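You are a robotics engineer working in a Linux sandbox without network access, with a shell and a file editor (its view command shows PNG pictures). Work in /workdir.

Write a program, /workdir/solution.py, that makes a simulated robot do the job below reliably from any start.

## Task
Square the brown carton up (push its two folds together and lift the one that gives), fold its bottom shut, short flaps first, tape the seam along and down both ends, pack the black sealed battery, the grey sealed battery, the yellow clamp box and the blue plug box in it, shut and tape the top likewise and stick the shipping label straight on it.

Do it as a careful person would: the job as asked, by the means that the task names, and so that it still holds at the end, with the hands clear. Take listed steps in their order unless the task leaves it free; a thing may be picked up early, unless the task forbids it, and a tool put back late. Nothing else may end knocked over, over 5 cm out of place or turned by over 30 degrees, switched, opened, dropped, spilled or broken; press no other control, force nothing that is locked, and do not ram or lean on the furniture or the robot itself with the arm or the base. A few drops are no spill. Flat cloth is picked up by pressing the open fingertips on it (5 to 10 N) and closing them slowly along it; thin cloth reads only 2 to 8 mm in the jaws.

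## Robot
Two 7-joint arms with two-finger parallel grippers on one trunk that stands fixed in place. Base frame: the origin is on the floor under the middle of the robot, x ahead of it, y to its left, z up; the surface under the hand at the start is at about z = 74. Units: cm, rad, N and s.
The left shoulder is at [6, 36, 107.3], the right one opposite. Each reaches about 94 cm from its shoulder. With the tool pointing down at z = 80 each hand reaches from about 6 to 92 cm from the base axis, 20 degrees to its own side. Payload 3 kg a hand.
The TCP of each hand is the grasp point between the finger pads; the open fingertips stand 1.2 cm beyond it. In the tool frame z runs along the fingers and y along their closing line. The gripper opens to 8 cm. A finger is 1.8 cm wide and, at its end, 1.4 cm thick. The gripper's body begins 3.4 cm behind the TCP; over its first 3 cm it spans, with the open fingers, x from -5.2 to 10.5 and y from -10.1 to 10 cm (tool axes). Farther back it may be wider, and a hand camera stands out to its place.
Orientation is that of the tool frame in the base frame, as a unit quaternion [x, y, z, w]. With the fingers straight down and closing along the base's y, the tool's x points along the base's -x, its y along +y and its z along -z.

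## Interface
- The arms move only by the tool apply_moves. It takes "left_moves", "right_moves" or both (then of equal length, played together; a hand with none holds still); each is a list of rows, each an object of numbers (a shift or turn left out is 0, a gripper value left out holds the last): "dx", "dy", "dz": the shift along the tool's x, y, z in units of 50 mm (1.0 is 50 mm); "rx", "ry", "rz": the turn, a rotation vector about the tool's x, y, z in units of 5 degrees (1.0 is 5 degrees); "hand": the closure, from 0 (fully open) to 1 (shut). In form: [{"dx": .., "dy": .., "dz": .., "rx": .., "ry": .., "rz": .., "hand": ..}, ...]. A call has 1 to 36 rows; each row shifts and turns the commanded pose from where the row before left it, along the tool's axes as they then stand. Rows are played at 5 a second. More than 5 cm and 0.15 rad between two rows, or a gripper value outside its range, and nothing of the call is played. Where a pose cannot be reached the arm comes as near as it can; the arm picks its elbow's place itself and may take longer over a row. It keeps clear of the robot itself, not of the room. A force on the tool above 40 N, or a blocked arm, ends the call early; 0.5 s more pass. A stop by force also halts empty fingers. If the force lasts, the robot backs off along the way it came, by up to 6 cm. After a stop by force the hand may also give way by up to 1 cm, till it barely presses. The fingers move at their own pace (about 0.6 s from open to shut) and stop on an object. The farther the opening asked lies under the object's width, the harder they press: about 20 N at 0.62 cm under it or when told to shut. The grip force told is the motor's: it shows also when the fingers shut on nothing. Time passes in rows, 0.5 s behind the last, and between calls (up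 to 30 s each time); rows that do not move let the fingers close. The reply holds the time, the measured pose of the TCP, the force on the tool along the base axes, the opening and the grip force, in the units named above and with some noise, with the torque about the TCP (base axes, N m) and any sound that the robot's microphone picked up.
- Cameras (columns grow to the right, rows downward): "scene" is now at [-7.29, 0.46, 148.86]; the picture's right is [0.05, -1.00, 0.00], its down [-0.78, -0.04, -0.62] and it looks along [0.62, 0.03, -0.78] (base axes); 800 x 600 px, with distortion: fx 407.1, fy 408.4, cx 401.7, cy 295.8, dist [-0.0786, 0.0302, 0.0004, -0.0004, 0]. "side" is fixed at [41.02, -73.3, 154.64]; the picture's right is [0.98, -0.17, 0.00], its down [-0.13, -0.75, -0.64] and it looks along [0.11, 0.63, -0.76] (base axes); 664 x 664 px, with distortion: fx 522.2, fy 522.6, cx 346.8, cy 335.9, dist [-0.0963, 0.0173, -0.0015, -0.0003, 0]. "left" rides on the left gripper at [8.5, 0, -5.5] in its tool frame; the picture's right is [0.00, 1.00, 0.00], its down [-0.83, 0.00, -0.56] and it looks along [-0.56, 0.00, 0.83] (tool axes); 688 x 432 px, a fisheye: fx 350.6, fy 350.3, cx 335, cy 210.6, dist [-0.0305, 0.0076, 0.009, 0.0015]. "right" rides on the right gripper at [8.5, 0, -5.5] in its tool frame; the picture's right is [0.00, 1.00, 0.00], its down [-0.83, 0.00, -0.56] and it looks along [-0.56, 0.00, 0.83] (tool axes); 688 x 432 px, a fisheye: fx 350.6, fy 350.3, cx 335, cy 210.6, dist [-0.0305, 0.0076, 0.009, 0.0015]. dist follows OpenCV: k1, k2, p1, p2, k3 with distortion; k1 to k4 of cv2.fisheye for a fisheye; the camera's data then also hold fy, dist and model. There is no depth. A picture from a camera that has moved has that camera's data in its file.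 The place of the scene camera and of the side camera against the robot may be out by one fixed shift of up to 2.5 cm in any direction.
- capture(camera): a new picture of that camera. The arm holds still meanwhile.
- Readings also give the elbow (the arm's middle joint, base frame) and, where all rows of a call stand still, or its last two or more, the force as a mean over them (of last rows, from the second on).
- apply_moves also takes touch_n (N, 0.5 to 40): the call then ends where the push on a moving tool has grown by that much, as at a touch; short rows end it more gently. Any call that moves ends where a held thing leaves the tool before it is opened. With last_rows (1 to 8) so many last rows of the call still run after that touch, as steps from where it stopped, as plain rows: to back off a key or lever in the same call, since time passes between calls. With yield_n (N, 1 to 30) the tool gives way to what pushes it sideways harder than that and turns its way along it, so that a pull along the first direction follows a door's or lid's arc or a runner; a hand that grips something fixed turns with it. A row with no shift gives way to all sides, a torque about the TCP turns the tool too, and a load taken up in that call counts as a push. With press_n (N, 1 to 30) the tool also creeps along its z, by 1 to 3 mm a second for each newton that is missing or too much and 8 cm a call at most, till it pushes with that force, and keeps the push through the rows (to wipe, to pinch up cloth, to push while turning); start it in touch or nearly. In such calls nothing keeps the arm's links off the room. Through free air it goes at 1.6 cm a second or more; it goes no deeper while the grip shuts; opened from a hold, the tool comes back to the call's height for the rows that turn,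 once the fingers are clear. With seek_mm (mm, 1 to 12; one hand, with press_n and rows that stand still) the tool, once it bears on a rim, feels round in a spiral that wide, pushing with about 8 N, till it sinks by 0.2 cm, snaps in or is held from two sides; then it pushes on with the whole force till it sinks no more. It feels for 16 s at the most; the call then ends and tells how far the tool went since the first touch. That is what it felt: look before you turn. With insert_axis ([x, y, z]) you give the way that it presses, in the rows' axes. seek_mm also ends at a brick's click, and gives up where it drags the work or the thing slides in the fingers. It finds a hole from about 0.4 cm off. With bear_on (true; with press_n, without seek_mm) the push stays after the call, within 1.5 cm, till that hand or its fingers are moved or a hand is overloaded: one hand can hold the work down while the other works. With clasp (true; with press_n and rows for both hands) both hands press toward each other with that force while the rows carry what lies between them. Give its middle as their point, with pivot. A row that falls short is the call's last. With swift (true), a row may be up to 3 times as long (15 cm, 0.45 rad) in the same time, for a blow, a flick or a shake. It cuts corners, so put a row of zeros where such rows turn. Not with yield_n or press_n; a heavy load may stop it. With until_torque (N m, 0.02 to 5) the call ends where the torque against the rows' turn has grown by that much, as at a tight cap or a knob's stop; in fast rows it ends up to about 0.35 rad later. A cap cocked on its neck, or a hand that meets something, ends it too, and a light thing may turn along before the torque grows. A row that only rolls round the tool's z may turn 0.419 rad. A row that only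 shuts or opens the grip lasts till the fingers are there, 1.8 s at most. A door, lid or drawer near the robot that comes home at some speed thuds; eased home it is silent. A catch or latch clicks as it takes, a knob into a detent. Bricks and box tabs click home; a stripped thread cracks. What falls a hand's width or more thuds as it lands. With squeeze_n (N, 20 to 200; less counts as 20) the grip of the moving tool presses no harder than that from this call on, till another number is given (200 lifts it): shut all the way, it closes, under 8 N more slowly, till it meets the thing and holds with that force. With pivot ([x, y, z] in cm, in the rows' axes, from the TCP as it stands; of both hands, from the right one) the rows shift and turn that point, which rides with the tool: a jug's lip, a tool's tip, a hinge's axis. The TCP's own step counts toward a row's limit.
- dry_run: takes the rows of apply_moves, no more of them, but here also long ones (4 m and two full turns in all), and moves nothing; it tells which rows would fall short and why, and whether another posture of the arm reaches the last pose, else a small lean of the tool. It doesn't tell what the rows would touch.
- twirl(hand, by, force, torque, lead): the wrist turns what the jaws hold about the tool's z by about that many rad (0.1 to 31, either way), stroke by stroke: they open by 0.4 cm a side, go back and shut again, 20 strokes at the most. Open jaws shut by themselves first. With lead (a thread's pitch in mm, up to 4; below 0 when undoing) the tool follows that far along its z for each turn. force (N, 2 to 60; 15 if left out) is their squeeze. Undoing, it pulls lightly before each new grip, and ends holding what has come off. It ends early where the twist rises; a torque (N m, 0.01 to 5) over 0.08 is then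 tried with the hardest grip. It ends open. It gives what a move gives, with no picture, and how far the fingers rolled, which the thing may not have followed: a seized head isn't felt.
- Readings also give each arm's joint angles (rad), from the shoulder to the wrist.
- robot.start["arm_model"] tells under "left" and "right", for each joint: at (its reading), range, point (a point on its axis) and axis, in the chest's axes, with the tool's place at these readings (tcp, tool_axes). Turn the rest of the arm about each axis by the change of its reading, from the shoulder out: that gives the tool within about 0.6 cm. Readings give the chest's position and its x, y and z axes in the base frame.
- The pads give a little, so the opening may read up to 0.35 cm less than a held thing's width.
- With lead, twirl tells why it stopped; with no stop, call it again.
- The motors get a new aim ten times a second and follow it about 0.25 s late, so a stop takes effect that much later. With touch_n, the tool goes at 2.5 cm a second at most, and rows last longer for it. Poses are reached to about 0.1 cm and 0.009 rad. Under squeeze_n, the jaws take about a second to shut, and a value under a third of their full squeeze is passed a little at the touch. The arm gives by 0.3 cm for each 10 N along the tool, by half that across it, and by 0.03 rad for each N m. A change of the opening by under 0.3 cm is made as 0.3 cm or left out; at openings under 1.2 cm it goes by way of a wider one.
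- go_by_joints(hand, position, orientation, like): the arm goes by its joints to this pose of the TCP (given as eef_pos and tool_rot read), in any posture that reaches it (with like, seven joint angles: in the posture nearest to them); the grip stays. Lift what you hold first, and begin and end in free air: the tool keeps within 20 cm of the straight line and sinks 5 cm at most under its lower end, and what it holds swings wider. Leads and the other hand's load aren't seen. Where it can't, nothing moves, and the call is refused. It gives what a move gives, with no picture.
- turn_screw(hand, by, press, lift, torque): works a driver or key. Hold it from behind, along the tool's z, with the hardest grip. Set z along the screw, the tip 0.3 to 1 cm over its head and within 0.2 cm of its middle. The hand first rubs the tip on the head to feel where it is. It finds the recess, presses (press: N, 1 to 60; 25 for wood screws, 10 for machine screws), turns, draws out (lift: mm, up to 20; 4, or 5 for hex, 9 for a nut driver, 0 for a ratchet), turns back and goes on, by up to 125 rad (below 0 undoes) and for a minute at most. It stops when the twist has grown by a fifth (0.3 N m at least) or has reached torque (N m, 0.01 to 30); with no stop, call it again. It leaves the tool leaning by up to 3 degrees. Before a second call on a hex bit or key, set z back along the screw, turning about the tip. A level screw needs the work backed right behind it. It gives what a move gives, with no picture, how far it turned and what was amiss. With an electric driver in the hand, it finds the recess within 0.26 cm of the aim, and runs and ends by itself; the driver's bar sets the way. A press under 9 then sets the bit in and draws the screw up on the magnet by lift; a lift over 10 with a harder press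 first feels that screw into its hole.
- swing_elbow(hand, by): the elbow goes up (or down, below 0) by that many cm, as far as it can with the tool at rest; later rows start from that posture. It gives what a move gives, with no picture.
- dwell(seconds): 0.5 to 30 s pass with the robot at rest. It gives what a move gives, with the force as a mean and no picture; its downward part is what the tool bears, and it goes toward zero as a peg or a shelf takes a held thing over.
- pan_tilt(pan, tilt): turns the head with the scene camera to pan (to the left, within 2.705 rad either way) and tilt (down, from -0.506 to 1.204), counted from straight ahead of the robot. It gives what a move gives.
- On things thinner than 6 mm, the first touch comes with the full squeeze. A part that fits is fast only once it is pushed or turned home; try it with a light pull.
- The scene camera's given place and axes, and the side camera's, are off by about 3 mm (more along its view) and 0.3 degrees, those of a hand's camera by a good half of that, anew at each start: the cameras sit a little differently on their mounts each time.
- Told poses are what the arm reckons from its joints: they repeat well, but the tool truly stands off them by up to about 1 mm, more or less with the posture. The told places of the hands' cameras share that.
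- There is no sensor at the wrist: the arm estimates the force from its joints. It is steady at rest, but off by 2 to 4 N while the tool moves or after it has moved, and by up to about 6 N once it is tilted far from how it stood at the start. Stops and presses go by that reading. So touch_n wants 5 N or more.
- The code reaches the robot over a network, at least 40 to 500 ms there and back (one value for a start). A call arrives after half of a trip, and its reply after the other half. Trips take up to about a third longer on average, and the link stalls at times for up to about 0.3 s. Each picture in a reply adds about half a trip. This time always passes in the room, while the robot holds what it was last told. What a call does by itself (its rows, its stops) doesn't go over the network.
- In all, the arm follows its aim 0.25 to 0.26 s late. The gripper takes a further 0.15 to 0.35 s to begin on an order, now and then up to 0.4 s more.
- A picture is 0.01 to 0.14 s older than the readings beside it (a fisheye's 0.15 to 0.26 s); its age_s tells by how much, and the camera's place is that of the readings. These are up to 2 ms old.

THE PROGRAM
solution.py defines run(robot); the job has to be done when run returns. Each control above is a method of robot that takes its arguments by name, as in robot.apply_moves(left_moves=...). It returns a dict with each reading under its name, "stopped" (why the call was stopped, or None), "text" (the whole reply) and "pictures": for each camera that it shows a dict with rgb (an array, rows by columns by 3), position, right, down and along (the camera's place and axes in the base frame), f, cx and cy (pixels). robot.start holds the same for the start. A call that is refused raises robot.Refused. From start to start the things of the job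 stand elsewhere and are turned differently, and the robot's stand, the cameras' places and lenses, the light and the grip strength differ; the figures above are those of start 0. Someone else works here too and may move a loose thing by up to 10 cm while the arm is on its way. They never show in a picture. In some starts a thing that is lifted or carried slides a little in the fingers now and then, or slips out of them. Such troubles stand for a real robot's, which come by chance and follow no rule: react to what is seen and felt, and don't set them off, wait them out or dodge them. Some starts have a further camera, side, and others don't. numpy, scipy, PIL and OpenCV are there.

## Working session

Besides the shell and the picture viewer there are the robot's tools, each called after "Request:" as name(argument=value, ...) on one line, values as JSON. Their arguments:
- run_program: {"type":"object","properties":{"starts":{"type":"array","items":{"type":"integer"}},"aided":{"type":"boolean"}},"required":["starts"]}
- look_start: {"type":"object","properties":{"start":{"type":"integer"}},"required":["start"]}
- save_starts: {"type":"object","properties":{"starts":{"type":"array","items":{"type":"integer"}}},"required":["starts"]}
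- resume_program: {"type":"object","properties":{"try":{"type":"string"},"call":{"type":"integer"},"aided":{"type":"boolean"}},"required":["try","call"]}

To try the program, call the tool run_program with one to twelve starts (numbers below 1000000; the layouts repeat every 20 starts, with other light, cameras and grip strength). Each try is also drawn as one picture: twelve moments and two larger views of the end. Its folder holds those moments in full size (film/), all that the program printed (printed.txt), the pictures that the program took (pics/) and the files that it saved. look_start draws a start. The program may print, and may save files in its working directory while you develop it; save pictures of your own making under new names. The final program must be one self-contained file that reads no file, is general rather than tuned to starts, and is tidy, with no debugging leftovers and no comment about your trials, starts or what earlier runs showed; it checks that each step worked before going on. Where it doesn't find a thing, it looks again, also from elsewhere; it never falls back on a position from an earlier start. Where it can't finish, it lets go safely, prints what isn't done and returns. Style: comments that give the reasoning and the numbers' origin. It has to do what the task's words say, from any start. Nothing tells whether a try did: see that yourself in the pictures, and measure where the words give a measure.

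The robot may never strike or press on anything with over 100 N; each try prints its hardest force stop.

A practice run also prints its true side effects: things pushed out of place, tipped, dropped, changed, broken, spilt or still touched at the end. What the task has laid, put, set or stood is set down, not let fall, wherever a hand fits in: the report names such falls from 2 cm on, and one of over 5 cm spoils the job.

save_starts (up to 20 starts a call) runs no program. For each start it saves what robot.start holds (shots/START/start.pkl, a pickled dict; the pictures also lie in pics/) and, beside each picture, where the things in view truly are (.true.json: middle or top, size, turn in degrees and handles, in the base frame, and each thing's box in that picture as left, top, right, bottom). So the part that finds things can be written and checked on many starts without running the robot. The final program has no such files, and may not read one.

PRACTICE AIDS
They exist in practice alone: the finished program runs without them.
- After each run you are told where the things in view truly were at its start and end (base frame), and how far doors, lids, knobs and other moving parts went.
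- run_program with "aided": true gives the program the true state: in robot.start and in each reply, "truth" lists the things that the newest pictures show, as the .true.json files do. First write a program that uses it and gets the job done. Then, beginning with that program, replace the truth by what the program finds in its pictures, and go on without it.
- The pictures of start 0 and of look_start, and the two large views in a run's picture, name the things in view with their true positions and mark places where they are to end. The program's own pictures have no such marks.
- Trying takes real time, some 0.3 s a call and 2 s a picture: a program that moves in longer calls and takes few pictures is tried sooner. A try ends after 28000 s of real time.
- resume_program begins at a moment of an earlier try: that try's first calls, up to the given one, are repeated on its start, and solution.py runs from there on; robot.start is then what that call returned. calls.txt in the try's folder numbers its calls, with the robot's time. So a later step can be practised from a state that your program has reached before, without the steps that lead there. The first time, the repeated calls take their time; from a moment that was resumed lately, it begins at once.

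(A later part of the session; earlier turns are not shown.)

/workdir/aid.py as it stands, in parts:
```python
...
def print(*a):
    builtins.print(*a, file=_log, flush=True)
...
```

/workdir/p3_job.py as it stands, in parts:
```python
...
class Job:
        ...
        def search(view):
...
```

```bash
cd /workdir && cat > ts.py <<'EOF'
import re,sys,glob
for f in sorted(sum([glob.glob('runs/%s*/log.txt'%a) for a in sys.argv[1:]],[])):
    cur=None
    def out():
        if cur: print(f[5:-8],cur)
    for l in open(f):
        if '> take_gun' in l: out(); cur=''; n=0
        if cur is None: continue
        m=re.search(r'> feel \(array\(\[(.*?)\]\), (\S+), array\(\[(.*?)\]',l)
        if m:
            a,b=[[float(v) for v in m[k].split(',')] for k in (1,3)]
            cur+=' | %s%.1f/%.2f%s'%('T' if a[0]<12.6 and a[2]>b[2]-9 and abs(a[2]-b[2])>.15 and abs(a[0]-b[0])<.2 else '',a[0],max(b[0]-a[0],b[2]-a[2],key=abs),'' if 'True' in m[2] else '-')
        m=re.search(r'R\[.*?g2\.\d/(\d+)N',l)
        if m and not cur: cur=m[1]+'N'
        if re.search(r' (run_tape|end_tape|feel):',l):
            if 'snap' in l: cur+=' SNAP'+re.search(r':(\d+)',l)[1]
            elif 'rip' in l and not cur.endswith(' r'): cur+=' r'
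        if '> taped' in l: cur+=' '+l.split()[-1]
    out()
EOF
python3 ts.py 095 098 079 075 | cut -c1-190; python3 tl2.py 098 | cut -c1-200
```

```text
075_start0 19N | 13.3/0.35 | 11.1/0.75 r | T11.7/0.22 r | -12.6/-0.28- SNAP834 False
075_start0 19N | 13.5/0.26 | 11.8/0.67 r | 11.9/0.13 r | -12.4/-0.53- r SNAP834 False
075_start0 19N | 13.1/0.43 | 10.9/0.79- r | 11.6/0.12 r SNAP823 | -12.7/-0.44- False
075_start10 20N | 13.3/0.39 | 11.1/0.78- r | 11.8/0.09 r | T-12.5/-0.39- r SNAP839 False
075_start10 20N | 13.5/0.18 | 11.3/0.57- r | 11.8/-0.16 r | -12.5/-0.44- r SNAP839 False
075_start11 34N | 13.7/0.26 | 13.0/0.80 r | T12.1/0.23 r | -12.6/-0.43 r SNAP834 True
075_start11 33N | 13.7/0.24 r | 12.9/0.63 SNAP805 r | 12.0/-0.20 r | -12.8/-0.59 SNAP834 SNAP834 True
075_start7 21N | 13.7/0.28 | 12.1/0.69 r | 12.1/0.11 r | -12.2/-0.42 r SNAP834 True
075_start7 22N | 13.8/0.09 r | 11.7/0.54 SNAP805 r | 12.0/-0.28 r | -12.3/-0.59- SNAP834 r SNAP837 True
075_start8 42N | 13.3/0.25 | 12.8/0.69 r | T11.7/0.22 r | -12.8/-0.49 r SNAP834 True
075_start8 42N | 13.3/0.34 r | 12.8/0.84 SNAP805 r | 11.8/0.23 r | -13.1/-0.55 SNAP834 SNAP834 True
075_start9 20N | 13.5/0.26 | 11.5/0.71 r | 11.8/0.04 r | -12.5/-0.52- SNAP834 True
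075_start9 21N
075_start9 21N | 13.2/0.42 r | 11.0/0.75- SNAP805 r | T11.8/0.24 r
075_start9 21N | 13.4/0.29 r | 11.2/0.70 SNAP805 r | 11.8/-0.04 r
079_start12 37N | 13.7/0.32 | 13.2/0.75 r | T12.1/0.26 r | -12.6/-0.40 r SNAP923 True
079_start13 26N | 13.5/0.36 | 11.5/0.79 r | T12.0/0.22 r | -12.7/-0.48 SNAP923 False False
079_start13 25N | 13.5/0.42 | 11.8/0.97 r | T12.0/0.36 r | -12.9/-0.47 r SNAP923 True
079_start13 26N | 13.4/0.35 r | 11.3/0.75 SNAP889 r | T11.9/0.18 r | -13.2/-0.33 SNAP918 SNAP923 True
079_start15 36N | 13.6/0.34 | 12.9/0.76 r | T12.0/0.25 r | -12.3/-0.48 r SNAP923 True
079_start15 36N | 13.2/0.56 r | 12.7/0.95 SNAP889 r | T11.9/0.16 r | -13.3/-0.43 SNAP918 SNAP923 True
079_start18 43N | 13.7/0.29 | 13.2/0.77 r | T12.1/0.21 r | -12.8/-0.39 r SNAP918 False False
079_start18 44N | 13.5/0.33 | 12.9/0.77 r | T11.9/0.24 r | -12.7/-0.62 r SNAP918 True
079_start18 43N | 13.1/0.61 r | 12.5/1.07 SNAP889 r | 11.8/0.33 r | T-13.5/-0.35 SNAP918 SNAP918 True
079_start5 45N | 13.7/0.45 | 13.2/0.91 r | T12.3/0.28 r | -12.7/-0.28 r SNAP923 True
079_start5 45N r | 13.7/0.48 | 12.9/0.98 SNAP889 r | T12.2/0.51 r | -12.7/-0.40 SNAP918 SNAP918 True
095_start36 32N | 13.4/0.25 | 12.4/0.76 r | T11.7/0.19 r | -13.0/-0.45 r SNAP983 True
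095_start39 41N | 13.3/0.24 | 12.7/0.73 r | T11.7/0.20 r | -13.3/-0.56 r SNAP983 True
095_start39 40N | 13.1/0.37 r | 12.6/0.87 SNAP939 r | T11.6/0.41 r | -13.5/-0.48 SNAP978 SNAP983 True
095_start4 41N | 13.6/0.26 | 12.9/0.86 r | T12.0/0.29 r | -12.6/-0.59 r SNAP983 True
095_start4 42N r | 13.7/0.25 | 13.1/0.81 SNAP939 r | T12.0/0.21 r | -12.8/-0.51 SNAP978 SNAP983 True
095_start9 20N | 13.7/0.16 | 12.0/0.67 r | T11.9/0.16 r | T-12.1/-0.24- SNAP989 True
095_start9 20N
095_start9 21N | 13.4/0.29 r | 11.2/0.77 SNAP939 r | T11.8/0.26 r | T-12.3/-0.20- SNAP989 True
098_start112 30N | 13.6/0.31 | 12.8/0.81 r | T12.1/0.25 r | -12.5/-0.45 r SNAP999 True
098_start112 30N | 13.5/0.30 r | 12.3/0.84 SNAP949 r | T11.9/0.26 r | -13.2/-0.34 SNAP988 SNAP999 True
098_start114 28N | 13.7/0.16 | 12.8/0.63 r | T12.0/0.31 r | -12.1/-0.42- r SNAP999 True
098_start114 28N | 13.6/0.23 r | 12.6/0.76 SNAP949 r | T11.9/0.29 r | -12.6/-0.41 SNAP988 r SNAP999 True
098_start116 21N | 13.4/0.29 | 11.3/0.84 | 10.7/0.59- | 10.2/0.69-
098_start116 20N | 13.2/0.45 | 11.3/0.95 r | T11.7/0.28 r SNAP966 r | -12.4/-0.21- r SNAP999 False False
098_start116 21N | 13.3/0.27 | 11.1/0.63- | 10.6/0.51- | 10.1/0.61- False
098_start116 21N | 13.3/0.18 | 11.2/0.69 | 10.6/0.54- | 10.1/0.59- False
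098_start116 21N | 13.7/0.20 | 11.6/0.44 | 11.0/0.53 | 10.5/0.51-
098_start117 37N | 13.5/0.28 | 12.5/0.83 r | T11.9/0.25 r | -12.4/-0.51 r SNAP993 True
098_start117 38N | 13.5/0.22 r | 12.5/0.72 SNAP949 r | T11.8/0.26 r | -13.2/-0.54 SNAP988 SNAP993 True
098_start119 23N | 13.4/0.28 | 11.5/0.81 r | T11.8/0.22 r | -12.3/-0.34- SNAP999 False False
098_start119 24N | 13.5/0.29 | 11.8/0.82 r | T11.9/0.17 r | -12.9/-0.27 r SNAP999 True
098_start119 23N | 13.6/0.18 r | 11.8/0.70 SNAP949 r | T11.8/0.19 r | -12.3/-0.30- r SNAP993 SNAP999 True
098_start120 37N | 13.5/0.25 | 12.6/0.85 r | T11.9/0.21 r | -12.3/-0.60 r SNAP993 True
098_start120 36N | 13.3/0.35 r | 12.6/0.84 SNAP949 r | T11.8/0.25 r | -12.9/-0.54 SNAP988 SNAP993 True
098_start130 26N
098_start112 240 far  wall r  19  17  16  18  17  13   0   1 | y  39  33  28  29  26  19  -0   2 | seam r  18  20  20  20  21 y  32  38  39  45  46
098_start112 241 near wall r  20  19  18  18  18  12   0   0 | y  39  36  34  34  30  19  -0  -1 | seam r  22  22  22  21  22 y  51  54  54  51  49
098_start112 452 far  wall r  16  17  15  15  15  15  15  13 | y  24  22  21  21  20  22  17  12 | seam r  17  20  21  21  21 y  24  32  44  48  46
098_start112 453 near wall r  19  18  18  17  17  17  15  15 | y  33  32  30  28  26  24  23  19 | seam r  22  22  22  21  22 y  49  53  53  50  48
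098_start114 251 far  wall r  16  16  16  15  15   5  -1  -0 | y  25  25  21  21  19   6   1   0 | seam r  21  21  22  21  21 y  45  47  51  51  48
098_start114 252 near wall r  18  17  15  16  14  15   0   1 | y  29  26  23  22  20  20   1  -1 | seam r  22  22  22  22  21 y  52  56  56  53  50
098_start114 502 far  wall r  18  17  17  16  17  17  17  13 | y  27  23  22  23  23  22  18  12 | seam r  20  21  22  22  21 y  44  48  52  50  49
098_start114 503 near wall r  17  17  15  15  14  14  13  11 | y  26  24  24  23  19  17  15  12 | seam r  22  23  23  22  22 y  55  59  58  53  49
098_start116 317 far  wall r  16  15  14  15  14   6   0  -0 | y  22  20  18  17  16   8  -0  -0 | seam r   7  20  22  22  22 y  10  40  43  48  48
098_start116 318 near wall r  19  21  20  20  18  13   1  -0 | y  45  42  39  40  36  22   1  -0 | seam r   3  -0   9  20  21 y   4  -2  12  47  42
098_start116 333 far  wall r  16  15  15  15  14   4   0   0 | y  22  21  18  17  16   4   1   1 | seam r  12  21  21  22  22 y  19  40  45  47  47
098_start116 334 near wall r  21  22  19  18  18  13   0  -1 | y  46  45  39  40  33  22  -0  -1 | seam r   3  -0   9  21  20 y   4  -2  11  46  43
098_start116 406 far  wall r  15  15  15  14  15   2   0   0 | y  21  20  19  17  17   2   1   1 | seam r  12  20  21  22  22 y  19  41  45  48  49
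098_start116 407 near wall r  22  20  19  20  19  13   0   0 | y  47  45  43  42  37  19   1  -0 | seam r   3  -0   9  21  21 y   3  -2  14  46  43
098_start116 480 far  wall r  15  15  15  14  14   3   1   0 | y  20  19  17  17  17   5   0   0 | seam r  11  21  21  22  22 y  17  42  45  48  49
098_start116 481 near wall r  22  20  19  20  19  15  -0   0 | y  48  45  40  41  37  25   0  -0 | seam r   4  -1   7  21  21 y   4  -2  10  47  45
098_start117 225 far  wall r  15  15  14  14  14   3   0   0 | y  19  18  16  14  15   3  -1   0 | seam r  18  20  21  22  22 y  28  36  43  46  49
098_start117 226 near wall r  22  22  20  22  21  19  -1  -1 | y  60  53  54  56  50  46  -0   0 | seam r  22  21  22  21  21 y  42  49  49  46  41
098_start117 430 far  wall r  17  16  16  16  17  16  15  14 | y  24  23  21  21  25  22  19  14 | seam r  17  18  20  22  22 y  24  30  43  48  49
098_start117 431 near wall r  21  21  20  20  16  15  16  15 | y  55  51  45  47  28  26  23  20 | seam r  22  22  22  21  22 y  47  51  51  47  43
098_start119 270 far  wall r  17  16  16  16  15  11   0   1 | y  29  24  24  24  20  15  -0   0 | seam r  17  17  20  21  21 y  23  25  33  40  42
098_start119 271 near wall r  19  20  18  11  -0   0  -1   0 | y  37  37  31  20  -0  -1   1  -0 | seam r  22  21  21  21  21 y  42  47  50  46  43
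098_start119 286 far  wall r  17  17  16  16  15  12   1  -0 | y  29  27  23  24  20  16  -0   0 | seam r  17  18  19  21  21 y  23  26  35  41  43
098_start119 287 near wall r  20  19  17  12   0   1  -1  -1 | y  38  39  32  18  -0  -1  -1  -0 | seam r  21  21  22  22  21 y  42  45  48  45  42
098_start119 362 far  wall r  18  17  17  17  16  15  -0   0 | y  28  25  23  24  18  21  -0   0 | seam r  17  19  20  21  22 y  26  28  36  44  46
098_start119 363 near wall r  18  19  17  19  17  13   0   0 | y  38  35  31  31  27  20  -2  -1 | seam r  22  21  21  21  21 y  44  48  49  47  42
098_start119 588 far  wall r  17  17  15  17  15  15  15  13 | y  25  23  22  21  20  18  16  10 | seam r  16  18  20  20  21 y  17  25  32  38  42
098_start119 589 near wall r  18  16  17  16  16  15  14  13 | y  28  26  24  25  20  21  17  16 | seam r  22  22  22  21  22 y  46  49  51  48  44
098_start120 238 far  wall r  15  14  12  13  11  10   1   1 | y  16  13  12  15  11  11   1   0 | seam r  19  21  21  20  21 y  36  43  47  46  47
098_start120 239 near wall r  23  20  20  18  18  17   2  -0 | y  46  38  36  35  30  29   1  -1 | seam r  22  21  22  21  20 y  53  54  54  50  47
098_start120 446 far  wall r  15  15  14  14  14  11  12  12 | y  19  18  15  13  16  13  11  11 | seam r  18  21  20  21  21 y  30  37  45  45  45
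098_start120 447 near wall r  19  17  17  17  15  16  15  13 | y  33  26  25  21  21  17  16  13 | seam r  24  23  22  21  22 y  54  57  55  51  48
```

```bash
cd /workdir && ls && wc -l p1_core.py p2_vision.py p3_job.py && cat mk && grep -n "def " p3_job.py
```

```text
aid.py
base.py
cam.py
camlib.py
col.py
cv.py
dbg.py
e.py
e1.py
e10.py
e11.py
e12.py
e13.py
e2.py
e3.py
e4.py
e5.py
e6.py
e7.py
e8.py
e9.py
ed.py
fs.py
fs2.py
g1.py
g2.py
k1.py
k2.py
k3.py
k4.py
k5.py
kin.py
lays.json
ld.py
lg
lq
ls_
mk
mont.py
p1_core.py
p2_vision.py
p3_job.py
pics
runs
rv.py
shots
solution.py
start0
sv.py
t1.py
t10.py
t11.py
t12.py
t13.py
t14.py
t15.py
t16.py
t17.py
t18.py
t19.py
t2.py
t3.py
t4.py
t5.py
t6.py
t7.py
t8.py
t9.py
tl.py
tl2.py
ts.py
v
vt.py
x1.py
x2.py
x3.py
   290 p1_core.py
   521 p2_vision.py
  1221 p3_job.py
  2032 total
#!/usr/bin/env python3
"""mk [final] | mk [last=N] [run step]"""
import sys,json,glob
a=sys.argv[1:]; src=''.join(open('/workdir/'+f).read() for f in ('p1_core.py','p2_vision.py','p3_job.py'))
if a!=['final']:
    last=99; res=None
    ex=open('/workdir/'+a.pop(0)[2:]).read() if a and a[0].startswith('x=') else ''
    if a and a[0].startswith('last='): last=int(a.pop(0)[5:])
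    if a:
        d=glob.glob('/workdir/runs/'+a[0]+'*')[0]; res=[r for r in map(json.loads,open(d+'/steps.jsonl')) if r['step']==int(a[1])][0]
        c=[l.split() for l in open(d+'/calls.txt') if l[0].isdigit()]
        print('try',d.split('/')[-1],'call',[l[0] for l in c if float(l[1])<=res['t']+.051 and l[3]!='dry_run'][-1])
    src+=open('/workdir/dbg.py').read()+'RESUME = %r\nLAST = %d\n'%(res,last)
    if ex: src+=ex+'\ndef run(robot):\n    j=Job(robot); _job[0]=j; vars(j).update(_load(RESUME["state"])); experiment(j,j.arms)\n'
compile(src,'s','exec'); open('/workdir/solution.py','w').write(src)
6:def solid(place, low, high, lean=0):
10:def cloud(*boxes):
17:def clearance(points, solids):
26:def corners(solids):
30:def hand_cloud(pose, gap):
71:    def __init__(self, robot):
87:    def let_go(self):
102:    def attempt(self, step, look_again, times=3):
114:    def view(self, camera):
120:    def park(self, hands=None):
127:    def watch(self, middle):
137:    def look_around(self):
150:    def find(self, name, search, first=None, least=0.55):
163:    def tools(self, gun=True):
167:    def fixtures(self, gun=True):
171:    def goods(self, but=None):
175:    def find_item(self, name, first=None):
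176:        def search(view):
188:    def find_gun(self, first=None):
191:    def find_flat(self, first=None):
194:    def see_flat(self):
204:    def see_tube(self):
216:    def see_box(self, flaps=None):
218:        def shape(numbers):
229:    def survey(self):
252:    def see_table(self):
262:    def choose_grip(self, name):
279:    def still_there(self, name):
290:    def holds(self, item):
293:    def still_holds(self, item):
298:    def pick(self, name):
320:    def carrying_height(self):
324:    def carry(self, item, goal):
335:    def set_down(self, item, local, place):
349:    def kept_free(self, route=()):
359:    def free_spots(self, name, busy):
381:    def set_aside(self, name, local, busy):
400:    def choose_station(self):
404:        def first_clear(places, room):
414:    def drag_route(self):
419:        def route(bow):
423:        def cost(bow):
431:    def clear_way(self, route):
435:        def in_the_way(item):
448:    def drag(self, route):
469:    def lay_out_flat(self):
484:    def push_folds(self, angle):
492:        def stop(lean, u=-12.5, high=0.12):
495:        def pusher(u, high, lean=12):
498:        def on_fold(deg, rise, squeeze):
524:        def arc(deg, lift):
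531:    def square(self):
542:    def see_lying(self):
547:    def turn_over(self, place, look_again, half, wide, below, above, rolls, slopes):
555:        def hands(deg, off, lift):
562:        def squeeze():
565:        def clasp():
584:    def stand_up(self):
586:        def look_again():
595:    def turn_upright(self):
602:    def on_long_flap(self, hand, out=0, radius=6.9, box=None):
612:    def spread_flap(self, most, hold):
634:    def bend_flap(self, start, end):
637:    def release_flap(self, hold):
644:    def fold(self):
653:        def short_edge(end, deg, radius=FLAP, dz=0):
656:        def on_both_short(high, y=-2.8):
659:        def left_edge(deg, radius=FLAP, dz=-0.3):
663:        def on_left_flap(high, y):
666:        def behind_right_flap(deg, radius):
701:    def fold_bottom(self):
708:    def gun_goal(self):
714:    def gun_route(self, others):
732:        def state(place):
735:        def cell(numbers):
751:    def plan_slide(self):
756:            def wrist(pose):
761:            def can(pose):
774:    def slide_gun(self):
783:    def turn_gun_over(self):
788:        def raised(place, deg, point, axes):
804:    def see_gun(self, slack=12):
806:        def astray():
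831:    def take_gun(self):
850:    def lifting_gun(self, slid=0.0):
855:    def return_gun(self):
870:    def gun_in_hand(self):
885:    def roller(self, x, high, lean, y=0, tip=0, yaw=0):
894:    def roller_at(self):
898:    def feel(self, start, toward, lean, give, most):
905:        def lag():
916:    def touch(self, start, toward, give):
922:    def run_tape(self):
927:        def on_both_flaps(high):
930:        def beside_seam(high):
972:    def end_tape(self, start, top, straight):
1001:    def taped(self):
1018:    def tape(self):
1022:        def once():
1033:        def look_again():
1043:    def put_in(self, item, end, lean, opening):
1046:        def inside(x, height, lean=0, y=PACK_Y):
1081:    def count_in(self):
1093:    def pack_item(self, name, end, lean, opening):
1106:    def pack(self):
1125:    def on_label_end(place, deg, gap, lean, lift=0.0):
1134:    def take_label(self):
1146:        def end(deg, gap, lean=27):
1163:    def stick_label(self):
1169:        def hanging(x, high, lean):
1195:    def steps(self):
1196:        def step(work, look_again):
1211:def run(robot):
```

```bash
cd /workdir && cat p1_core.py
```

```text
"""Erects a flat carton, packs it, tapes it shut and labels it, with two arms.

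Lengths are in cm, forces in N and angles in degrees unless said otherwise. A pose is a pair
(position, rotation matrix) of a hand's TCP in the base frame. The sizes of the carton, the
goods, the tape gun and the label are those of the things themselves; where they stand is taken
from pictures alone.
"""
import contextlib
import itertools
import math
import re

import cv2
import numpy as np
from scipy import fft, ndimage
from scipy.spatial.transform import Rotation

X, Y, Z = np.eye(3)
HANDS = ('left', 'right')
SIDE = {'left': 1, 'right': -1}
TABLE = 74.0                        # height of the table's top
OPEN = 8.0                          # widest opening of the jaws


class Trouble(Exception):
    """A step did not come out as it should."""


# ------------------------------------------------------------------------------ geometry

def V(*values):
    return np.array(values, float)


def sin(deg):
    return math.sin(math.radians(deg))


def cos(deg):
    return math.cos(math.radians(deg))


def unit(v):
    return np.asarray(v, float) / np.linalg.norm(v)


def wrap(deg, period=360.0):
    return (deg + period / 2) % period - period / 2


def heading(deg):
    return V(cos(deg), sin(deg), 0)


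def bearing(v):
    return math.degrees(math.atan2(v[1], v[0]))


def rot(axis, deg):
    return Rotation.from_rotvec(unit(axis) * math.radians(deg)).as_matrix()


def angle_between(a, b):
    return math.degrees(Rotation.from_matrix(a.T @ b).magnitude())


def frame(z, x):
    """The axes whose z is `z` and whose x lies as near to `x` as it can."""
    z = unit(z)
    x = unit(x - z * (x @ z))
    return np.column_stack([x, np.cross(z, x), z])


def slant(toward, deg):
    """The direction that leaves the straight way down by `deg` toward a level direction."""
    return toward * sin(deg) - Z * cos(deg)


DOWN = frame(-Z, -X)
# The middle of the fingertips' end and its two corners, in the tool's axes.
TIP, TIP_FORE, TIP_AFT = V(0, 0, 1.2), V(0.9, 0, 1.2), V(-0.9, 0, 1.2)


def put(point, axes, part):
    """The pose that brings `part` of the hand to `point`."""
    return point - axes @ part, axes


def shifted(pose, by):
    return pose[0] + by, pose[1]


def backed(pose, by):
    return shifted(pose, -by * pose[1][:, 2])


def rolled(hand, deg):
    """Fingers down, and the camera turned outward from the robot's side by `deg`.

    The last joint allows about -90 to 190.
    """
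    return frame(-Z, heading(180 - SIDE[hand] * deg))


def swing_and_roll(hand, axes):
    """Splits an orientation into its slant (a rotation vector) and its outward roll."""
    about = np.cross(-Z, axes[:, 2])
    swing = about / (np.linalg.norm(about) + 1e-9) * math.acos(np.clip(-axes[2, 2], -1, 1))
    x = Rotation.from_rotvec(-swing).apply(axes[:, 0].copy())
    return swing, 60 + wrap(SIDE[hand] * (180 - bearing(x)) - 60)


def way_over(hand, start, goal, height):
    """Up to that height over the table, across and down; the wrist rolls the way it can."""
    up, over = (V(p[0], p[1], max(p[2], TABLE + height)) for p in (start[0], goal[0]))
    (swing, roll), (swing_to, roll_to) = (swing_and_roll(hand, pose[1]) for pose in (start, goal))
    halfway = Rotation.from_rotvec((swing + swing_to) / 2).as_matrix() @ rolled(hand, (roll + roll_to) / 2)
    return [(up, start[1]), ((up + over) / 2, halfway), (over, goal[1]), goal]


class Place:
    """A frame that stands on the table; calling it turns a pose in that frame into a base pose.

    With side -1 its points are mirrored in y, as those of a thing that lies on its other side.
    """

    def __init__(self, x, y, yaw, side=1):
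        self.x, self.y, self.yaw, self.side = x, y, yaw, side
        self.origin, self.axes = V(x, y, TABLE), rot(Z, yaw) * (1, side, 1)

    def __call__(self, point, axes, part=V(0, 0, 0)):
        return put(self.point(point), rot(Z, self.yaw) @ axes, part)

    def point(self, local):
        return self.origin + np.asarray(local, float) @ self.axes.T

    def local(self, point):
        return (np.asarray(point, float) - self.origin) @ self.axes

    def apart(self, other):
        return math.hypot(self.x - other.x, self.y - other.y)

    def __repr__(self):
        return '(%.1f, %.1f, %.1f deg)' % (self.x, self.y, self.yaw)


# ------------------------------------------------------------------------------ moving

class Arms:
    """Turns poses into the relative rows of apply_moves, and keeps the newest readings."""

    def __init__(self, robot):
        self.robot = robot
        self.now = dict(robot.start)
        self.aim = {hand: self.pose(hand) for hand in HANDS}
        self.heard = ''

    def pose(self, hand):
        return (V(*self.now[hand + '_eef_pos']),
                Rotation.from_quat(self.now[hand + '_tool_rot']).as_matrix())

    def force(self, hand):
        return V(*self.now[hand + '_force'])

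    def torque(self, hand):
        return V(*self.now[hand + '_wrist_torque'])

    def gap(self, hand):
        return self.now[hand + '_finger_gap']

    def take(self, reply):
        self.now.update(reply)
        self.heard += ' ' + str(reply.get('heard') or '')
        return reply

    def listen(self):
        """What the microphone has picked up since this was last asked."""
        heard, self.heard = self.heard, ''
        return heard

    def settle(self, *hands):
        """After a stop or a press the robot goes on from where the hand is, not from its aim.

        A turn of under 1.5 degrees is only the wrist's give, and the robot's own aim has none.
        """
        for hand in hands:
            (position, axes), aimed = self.pose(hand), self.aim[hand][1]
            self.aim[hand] = position, aimed if angle_between(axes, aimed) < 1.5 else axes

    @staticmethod
    def rows(start, path):
        (p, axes), rows = start, []
        for q, turned, gap in path:
            shift = axes.T @ (q - p) / 5.0
            turn = np.degrees(Rotation.from_matrix(axes.T @ turned).as_rotvec()) / 5.0
            row = dict(zip(('dx', 'dy', 'dz', 'rx', 'ry', 'rz'), map(float, [*shift, *turn])))
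            if gap is not None:
                row['hand'] = float(np.clip(1 - gap / OPEN, 0, 1))
            rows.append(row)
            p, axes = q, turned
        return rows

    def paths(self, ways, step, turn, gap):
        """Cuts the ways into rows of at most `step` cm and `turn` degrees, the hands in time."""
        last = {hand: self.aim[hand] for hand in ways}
        paths = {hand: [] for hand in ways}
        for k in range(max(map(len, ways.values()))):
            goals = {hand: way[min(k, len(way) - 1)] for hand, way in ways.items()}
            count = max(max(1, math.ceil(np.linalg.norm(goal[0] - last[hand][0]) / step),
                            math.ceil(angle_between(goal[1], last[hand][1]) / turn))
                        for hand, goal in goals.items())
            for hand, goal in goals.items():
                p, axes = last[hand]
                about = Rotation.from_matrix(axes.T @ goal[1]).as_rotvec()
                for part in np.arange(1, count + 1) / count:
                    paths[hand].append((p + (goal[0] - p) * part,
                                        axes @ Rotation.from_rotvec(about * part).as_matrix(),
                                        goal[2] if len(goal) > 2 else gap))
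                last[hand] = goal[:2]
        return paths

    def go(self, left=None, right=None, step=4.5, turn=8.0, gap=None, may_stop=False, **options):
        """Moves one hand or both through poses (each may carry an opening as a third entry).

        Returns whether it stopped early, if that is allowed or asked for with touch_n.
        """
        ways = {hand: way if isinstance(way, list) else [way]
                for hand, way in zip(HANDS, (left, right)) if way is not None}
        paths, feeling = self.paths(ways, step, turn, gap), 'touch_n' in options
        done, jolts = 0, 0 if may_stop or feeling or step > 2 else 2
        while done < max(map(len, paths.values())):
            parts = {hand: path[done:done + 36] for hand, path in paths.items()}
            moves = {hand + '_moves': self.rows(self.aim[hand], part) for hand, part in parts.items()}
            reply = self.take(self.robot.apply_moves(**moves, **options))
            stopped = reply.get('stopped') or ''
            short = ''.join(str(value) for key, value in reply.items() if 'out of reach' in key)
            # A call that feels its way also ends at a row that falls short.
            row = re.search(r'row (\d+)', stopped or short * feeling)
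            played = int(row[1]) if row else 36
            self.aim.update({hand: part[:played][-1][:2] for hand, part in parts.items()})
            on_track = all(map(self.near_aim, ways))
            if stopped or short or 'press_n' in options:
                self.settle(*ways)
            if 'limit' in stopped and on_track and jolts:
                # A force that didn't last long enough to make the robot back off was only a jolt.
                done, jolts = done + played - 1, jolts - 1
            elif stopped or short and not on_track:
                if may_stop or stopped and feeling:
                    return True
                raise Trouble(stopped or 'a pose is out of reach')
            else:
                done += played
        return False

    def near_aim(self, hand):
        """The robot keeps a wide margin round itself; a fingertip's width less serves as well."""
        (position, axes), aim = self.pose(hand), self.aim[hand]
        return np.linalg.norm(position - aim[0]) < 1.4 and angle_between(axes, aim[1]) < 5

    def one(self, hand, way, **options):
        return self.go(**{hand: way}, **options)

    def travel(self, height, gap=None, may_stop=False, **goals):
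        self.go(**{hand: way_over(hand, self.aim[hand], goal, height) for hand, goal in goals.items()},
                gap=gap, may_stop=may_stop)
        self.settle(*goals)

    def unwind(self, hand, pose):
        """Takes the pose with the elbow up: long moves leave the joints wound toward their stops."""
        like = V(0, -0.6, 0, 2.55, 0, 1.2, -0.8)
        if np.abs(V(*self.now[hand + '_joint angles']) - like).max() > 0.6:
            self.take(self.robot.go_by_joints(hand=hand, position=pose[0].tolist(), like=like.tolist(),
                                              orientation=Rotation.from_matrix(pose[1]).as_quat().tolist()))
            self.aim[hand] = pose
            self.settle(hand)

    def reaches(self, hand, way):
        rows = self.rows(self.aim[hand], [(*pose, None) for pose in way])
        return not any('fall short' in key for key in self.robot.dry_run(**{hand + '_moves': rows}))

    def jaws(self, gap, *hands, **options):
        self.take(self.robot.apply_moves(**{hand + '_moves': [dict(hand=float(1 - gap / OPEN))]
                                            for hand in hands}, **options))

    def bear(self, hand, newtons, rows=5):
        """Presses along the fingers and keeps the push while the other hand works."""
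        self.one(hand, [self.aim[hand]] * rows, press_n=newtons, bear_on=True)

    def wait(self, seconds):
        self.take(self.robot.dwell(seconds=seconds))
```

```bash
cd /workdir && sed -n 1,345p p3_job.py
```

```text
# ------------------------------------------------------------------------------ room on the table
# A solid is a box (origin, axes, low corner, high corner); what moves among them is a cloud of points.

def solid(place, low, high, lean=0):
    return place.origin, place.axes @ rot(Y, lean), V(*low), V(*high)


def cloud(*boxes):
    """Points no more than 1.5 cm apart that fill these boxes."""
    return np.concatenate([np.stack(np.meshgrid(*[np.linspace(a, b, math.ceil((b - a) / 1.5) + 1)
                                                  for a, b in zip(low, high)]), -1).reshape(-1, 3)
                           for low, high in boxes])


def clearance(points, solids):
    least = 99.0
    for origin, axes, low, high in solids:
        local = (points - origin) @ axes
        out = np.maximum(low - local, local - high)
        least = min(least, (np.linalg.norm(np.maximum(out, 0), axis=1) + np.minimum(out.max(1), 0)).min())
    return least


def corners(solids):
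    return np.concatenate([origin + block(low, high).reshape(-1, 3) @ axes.T for origin, axes, low, high in solids])


def hand_cloud(pose, gap):
    """Fingers, their roots, the body, the camera with its bracket, and the wrist."""
    half = gap / 2
    return pose[0] + cloud(((-0.9, half, -2.1), (0.9, half + 1.4, 1.2)), ((-0.9, -half - 1.4, -2.1), (0.9, -half, 1.2)),
                           ((-1, -half - 2.6, -3.4), (1, half + 2.6, -2.1)), ((-2, -10.3, -8), (2, 10.3, -3.4)),
                           ((-5.2, -1.5, -8.5), (10.7, 1.5, -5)), ((-4.4, -4.4, -18), (4.4, 4.4, -11))) @ pose[1].T


# What the carton and the hands fill while it is squared and stood up (in the flat's frame),
# and while it is folded, taped and turned over (in the standing carton's).
SQUARING_ROOM = cloud(((-25, -14, 0), (29.5, 14, 1)), ((29, -11, 4), (35, 11, 10)), ((35, -3, 5), (38, 3, 10)),
                      ((-31, -10, 2), (-25, 10, 8)))
WORKING_ROOM = cloud(((-15, -13, 0), (15, 13, 7)), ((-11, -24, 3), (11, 24, 7)), ((13, -3, 4), (17, 3, 10)),
                     ((17, -3, 10), (25.5, 3, 21)))
FLAT_CLOUD = cloud(((-12, -13.7, 0.5), (29.1, 13.7, 0.5)))
SHOULDER = V(6, 36, 107.3)          # of the left arm, which handles the goods
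EASY_REACH = 71                     # 9 cm under the arm's reach with the fingers down

# How far the left, the right, the far and the near flap are folded in.
UPRIGHT, SHUT = (0, 0, 0, 0), (90, 90, 90, 90)
SPRING_BACK = 32                    # of a flap that has been held bent for some seconds

GRIP_DEPTH = 0.5                    # a shallow grip keeps the hand's body high in the narrow carton
FLOOR = 2 * BOARD                   # two layers of flaps
# The goods stand side by side across the carton. The hand is nearly as wide as the carton is long,
# so each is set down near the middle and shoved toward an end by the shut fingers, which then
# open as far as there is room. Name, end, the hand's lean, and that opening (None: no shove).
PACKING = (('yellow clamp box', 1, 8, OPEN), ('blue plug box', -1, 18, OPEN),
           ('black sealed battery', -1, 18, 0), ('grey sealed battery', 1, 0, None))
PACK_Y = -2.65                      # the hand's camera and its other side both clear the long walls

# The gun's handle, its head, and its roll as three boxes.
GUN_PARTS = (((-15.4, -3.1, 0), (-1.6, -0.6, 4.5)), ((8, -6.3, 0), (15.4, 0, 5.8)),
             *(((HUB[0] - a, HUB[1] - b, 0), (HUB[0] + a, HUB[1] + b, 5.8)) for a, b in ((5, 2.1), (3.8, 3.8), (2.1, 5))))
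GUN_GRIP = V(-2.8, -1.83, 2.95)     # on the handle, with one finger against the roll
ROLLER = V(-17.0, -3.15, 0)         # the gun's roller in the tool's axes
ROLLER_RADIUS = 1.3
LABEL_AT = V(0, -4.2, 0)            # on one long flap, half a centimetre from the edge


class Job:
    def __init__(self, robot):
        self.robot, self.arms = robot, Arms(robot)
        self.shift = V(0, 0, 0)     # how far the scene camera stands off its told place
        self.edges = self.flat = self.gun = self.label = self.leaflet = None
        self.items = {}             # the goods that are still on the table
        self.start = self.station = None        # where the flat is squared, and where the carton is worked on
        self.box, self.crease, self.flaps = None, ON_FLAPS, UPRIGHT
        self.filled = math.inf      # the area that the goods in the carton covered at the last look
        self.opened = 0.0           # the angle of the lying carton's short walls
        self.home = None            # where the tape gun lay before it was taken
        self.askew = 0.0            # by how much the tape gun has turned in the jaws
        self.free = HANDS           # the hands that hold no flap
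        self.put_back = {}          # for a hand that carries something, how to set that down

    # -------------------------------------------------------------------------- after trouble

    def let_go(self):
        """Sets down what the hands carry and takes them out of the way, an empty hand first."""
        arms, failures = self.arms, (Trouble, self.robot.Refused)
        arms.settle(*HANDS)
        self.free = HANDS
        for hand in sorted(HANDS, key=lambda hand: hand in self.put_back):
            put_back = self.put_back.pop(hand, None)
            with contextlib.suppress(*failures):
                if put_back and arms.gap(hand) > 1.5:
                    put_back()
            with contextlib.suppress(*failures):
                arms.jaws(min(OPEN, arms.gap(hand) + 2.5), hand)
                arms.one(hand, backed(arms.aim[hand], 6), step=2, may_stop=True)
                self.park([hand])

    def attempt(self, step, look_again, times=3):
        """Runs a step; after trouble the hands let go, and it starts over from a fresh look."""
        for _ in range(times - 1):
            try:
                return step()
            except (Trouble, self.robot.Refused):
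                self.let_go()
                look_again()
        return step()

    # -------------------------------------------------------------------------- looking

    def view(self, camera):
        data = self.arms.take(self.robot.capture(camera=camera))['pictures'][camera]
        if camera == 'scene':
            return View(data, self.shift)
        return View(data, hand=(self.arms.pose(camera)[1], self.arms.gap(camera)))

    def park(self, hands=None):
        """High and wide, where the arms hide nothing from the scene camera and have room to unwind."""
        poses = {hand: (V(42, 42 * SIDE[hand], TABLE + 36), rolled(hand, 45)) for hand in hands or self.free}
        self.arms.travel(36, OPEN, may_stop=True, **poses)
        for hand, pose in poses.items():
            self.arms.unwind(hand, pose)

    def watch(self, middle):
        """Pictures from both sides, 45 degrees from above, with the fingers 8 cm over the tallest flap.

        The scene camera stands in for a hand that is busy.
        """
        between = V(min(middle[0], 58) - 8, np.clip(middle[1], -8, 14), TABLE + 44)
        self.arms.travel(34, OPEN, may_stop=True, **{hand: look_pose(between + 27 * SIDE[hand] * Y, middle, SIDE[hand] * Y)
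                                                     for hand in self.free})
        return [self.view(hand if hand in self.free else 'scene') for hand in HANDS]

    def look_around(self):
        """Pictures from one place after another, for as long as the caller wants more."""
        self.park()
        yield self.view('scene')
        ahead = [(hand, look_pose(V(45, y, TABLE + 46), V(60, y, TABLE), -X))
                 for hand, y in (('left', 30), ('right', -28), ('left', 5), ('left', 55), ('right', -52))]
        behind = [(hand, look_pose(V(67, 5 + 17 * side, TABLE + 44), V(67, 5, TABLE), side * Y)) for hand, side in SIDE.items()]
        for hand, pose in (behind if self.box else []) + ahead:
            if hand in self.free:
                self.arms.travel(34, may_stop=True, **{hand: pose})
                yield self.view(hand)
                self.park()

    def find(self, name, search, first=None, least=0.55):
        """Searches the first picture and, if the thing doesn't fit well there, further ones."""
        best, best_fit = None, 0.0
        for view in itertools.chain([first] if first else [], self.look_around()):
            found, fit = search(view)
            if fit >= least:
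                return found
            if fit > best_fit:
                best, best_fit = found, fit
        if best_fit < 0.7 * least:
            raise Trouble('the %s was not found' % name)
        return best

    def tools(self, gun=True):
        """The label's feeder and the tape gun, as solids."""
        return [solid(self.label, (-5.7, -5.9, 0), (8.3, 5.9, LABEL_HIGH))] + [solid(self.gun, *part) for part in GUN_PARTS if gun]

    def fixtures(self, gun=True):
        """The things that have to stay where they are."""
        return self.tools(gun) + [solid(self.leaflet, (0, -21, 0), (12, 21, 31), lean=30.6)]

    def goods(self, but=None):
        return [solid(item.place, -V(*item.size) * (0.5, 0.5, 0), V(*item.size) * (0.5, 0.5, 1) + TERMINALS * Z)
                for name, item in self.items.items() if name != but]

    def find_item(self, name, first=None):
        def search(view):
            within = on_table(self.edges, 1) & (np.linalg.norm(PLAN - SHOULDER[:2], axis=2) < 97)
            if 'right' not in self.free:                    # that arm is in the picture, and it is grey and black too
                within &= PLAN[..., 1] > self.box.y - 12
            if self.box:
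                within &= ~hidden_by(view, self.box.point(block((-LONG, -SHORT, 0), (LONG, SHORT, self.crease))), 1)
            for thing in self.tools():
                within &= ~hidden_by(view, corners([thing]), 1)
            return search_item(view, name, within)

        self.items[name] = self.find(name, search, first, 0.5)

    def find_gun(self, first=None):
        self.gun = self.find('tape gun', lambda view: search_gun(view, on_table(self.edges)), first)

    def find_flat(self, first=None):
        self.flat = self.find('carton', lambda view: search_flat(view, on_table(self.edges, -8)), first, 0.4)

    def see_flat(self):
        for _ in range(2):
            views = self.watch(self.flat.point(FLAT.mean((0, 1))))
            place, fit = match(views, 'brown', FLAT, [(self.flat.x, self.flat.y, self.flat.yaw)], (3, 3, 8))
            if fit > 0.5:
                self.flat = place
                return
            self.find_flat()
        raise Trouble('the flat carton was not seen clearly')

    def see_tube(self):
        """Updates the place of the lying carton and the angle of its short walls."""
        for _ in range(2):
            views, near = self.watch(self.flat.point(6 * Z)), (self.flat.x, self.flat.y, self.flat.yaw)
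            rough = max((climb(lambda p: overlap(views, 'brown', tube(p)), (*near, angle), (2, 2, 6, 10), 2)
                         for angle in (10, 30, 55, 90)), key=lambda found: found[1])[0]
            numbers, fit = refine(views, 'brown', tube, rough, (2, 2, 8, 10))
            self.flat, self.opened = Place(*numbers[:3]), numbers[3]
            if fit > 0.4:
                return
        raise Trouble('the opened carton was not seen clearly')

    def see_box(self, flaps=None):
        """Updates the place of the standing carton and how far its flaps are folded in, from a guess at those."""
        def shape(numbers):
            return carton(numbers, self.crease)

        views = self.watch(self.box.point(self.crease * Z))
        start = (self.box.x, self.box.y, self.box.yaw, 0, *(flaps or self.flaps))
        rough = climb(lambda p: overlap(views, 'brown', shape(p)), start, (2, 2, 6, 0, 0, 0, 0, 0), 2)[0]
        numbers, fit = refine(views, 'brown', shape, rough, (2, 2, 8, 3, 12, 12, 12, 12), (2, 1.2, 0.8, 0.5, 0.35))
        if fit < 0.45:
            raise Trouble('the carton does not stand as it should')
        self.box, self.flaps = Place(*numbers[:3]), tuple(numbers[4:])

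    def survey(self):
        self.arms.take(self.robot.pan_tilt(pan=0.0, tilt=0.9))
        self.park()
        scene = self.view('scene')
        self.edges = self.find('table', lambda view: (table_edges(view), float(table_edges(view) is not None)), scene)
        self.find_flat(scene)
        rough = self.flat
        self.see_flat()
        # The hands' cameras stand where they are told to, so the carton shows the scene camera's shift.
        faces = self.flat.point(FLAT)
        shift, fit = refine([scene], 'brown', lambda p: faces - p, self.flat.origin - rough.origin, (3, 3, 3),
                            (3, 2, 1, 0.6, 0.4))
        if fit > 0.4 and np.linalg.norm(shift) < 4:
            self.shift, scene.eye = shift, scene.eye + shift
            self.edges = table_edges(scene) or self.edges
        self.find_gun(scene)
        self.label = self.find('label', lambda view: search_label(view, on_table(self.edges, 1)), scene)
        leaflet, fit = search_leaflet(scene, self.edges)
        # If the card isn't made out, the hands keep off the strip at the table's back where it could stand.
        self.leaflet = leaflet if fit > 0.3 else Place(self.edges[1] - 30, 0, 0)
        for name in GOODS:
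            self.find_item(name, scene)

    def see_table(self):
        """After trouble with the lying carton, the goods may have been pushed too."""
        self.see_lying()
        self.park()
        scene = self.view('scene')
        for name in GOODS:
            self.find_item(name, scene)

    # -------------------------------------------------------------------------- handling the goods

    def choose_grip(self, name):
        """The grip from above with the least slant that is in reach and clear of everything else."""
        item, ways = self.items[name], []
        middle = item.place.point((item.size[2] - GRIP_DEPTH) * Z)
        outward = np.sign(item.place.local(middle + middle - SHOULDER)[:2] + 1e-9)
        others = self.fixtures() + self.goods(but=name)
        for pitch, lean, end in itertools.product((0, 16, 30, -16), (0, 12), (1, -1)):
            axes = item.place.axes @ rot(Y, -pitch * outward[0]) @ rot(X, lean * outward[1]) @ frame(-Z, end * X)
            roll = swing_and_roll('left', axes)[1]
            room = clearance(hand_cloud((middle, axes), item.size[1] + 2.4), others)
            if -60 < roll < 165 and room > -0.3:
                ways.append((abs(pitch) + 2 * lean + abs(roll - 45) / 20 + 40 * max(0, 1 - room), (middle, axes)))
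        for _, grip in sorted(ways, key=lambda way: way[0]):
            if self.arms.reaches('left', way_over('left', self.arms.aim['left'], backed(grip, 11), 16) + [grip]):
                return grip
        raise Trouble('the %s cannot be reached' % name)

    def still_there(self, name):
        """Looks with the left hand's camera; if the item has gone, finds it anew."""
        view, before = self.view('left'), self.items[name].place
        item, fit = see_item([view], name, [(before.x, before.y, before.yaw)])
        if fit < 0.55:
            self.find_item(name, view)
            return False
        item.place = Place(item.place.x, item.place.y, before.yaw + wrap(item.place.yaw - before.yaw, 180))
        self.items[name] = item
        return item.place.apart(before) < 2.5 and abs(item.place.yaw - before.yaw) < 15

    def holds(self, item):
        return abs(self.arms.gap('left') - item.size[1]) < 0.7

    def still_holds(self, item):
        """After a stop: fingers that have lost the item need a moment to close."""
        self.arms.wait(1)
        return self.holds(item)

    def pick(self, name):
        """Takes an item with the left hand and lifts it; returns the grip in the item's own frame."""
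        arms = self.arms
        for _ in range(8):
            grip, before = self.choose_grip(name), self.items[name].place
            arms.travel(self.carrying_height(), OPEN, left=backed(grip, 11))
            if not self.still_there(name):
                continue
            item = self.items[name]
            local = V(0, 0, item.size[2] - GRIP_DEPTH), before.axes.T @ grip[1]
            grip, opening = item.place(*local), min(OPEN, item.size[1] + 2.4)
            arms.go(left=backed(grip, 4.5), gap=opening)
            if not arms.go(left=grip, step=0.5, touch_n=12):
                arms.jaws(0, 'left', squeeze_n=60 if 'battery' in name else 20)         # the boxes are thin card
                self.put_back['left'] = lambda: self.set_down(item, local, item.place)
                if self.holds(item) and not arms.go(left=shifted(grip, 8 * Z), step=2, may_stop=True) and self.holds(item):
                    return local
                del self.put_back['left']
            arms.jaws(opening, 'left')
            arms.go(left=backed(grip, 11))
        raise Trouble('the %s could not be picked up' % name)

    def carrying_height(self):
        """Of the TCP, so that an item passes over the other goods or over the carton's open flaps."""
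        return 14 if self.box is None else 27

    def carry(self, item, goal):
        """Returns whether the item is still in the fingers there."""
        arms = self.arms
        stopped = arms.go(left=way_over('left', arms.aim['left'], goal, self.carrying_height()), step=3.5, may_stop=True)
        if stopped and self.still_holds(item):
            raise Trouble('the %s could not be carried to its place' % item.name)
        if stopped or not self.holds(item):
            self.put_back.pop('left', None)
            return False
        return True

    def set_down(self, item, local, place):
        """Returns whether the item arrived. It may have slid in the fingers, so the table is felt for."""
        grip = place(*local)
        if not self.carry(item, shifted(grip, 6.5 * Z)):
            return False
        self.arms.go(left=grip, step=0.4, touch_n=10)
        if self.arms.pose('left')[0][2] > grip[0][2] + 3 and self.still_holds(item):
            raise Trouble('something is in the way of the %s' % item.name)
        self.arms.jaws(min(OPEN, item.size[1] + 2.4), 'left')
        self.put_back.pop('left', None)
        self.arms.go(left=shifted(grip, 8 * Z))
```

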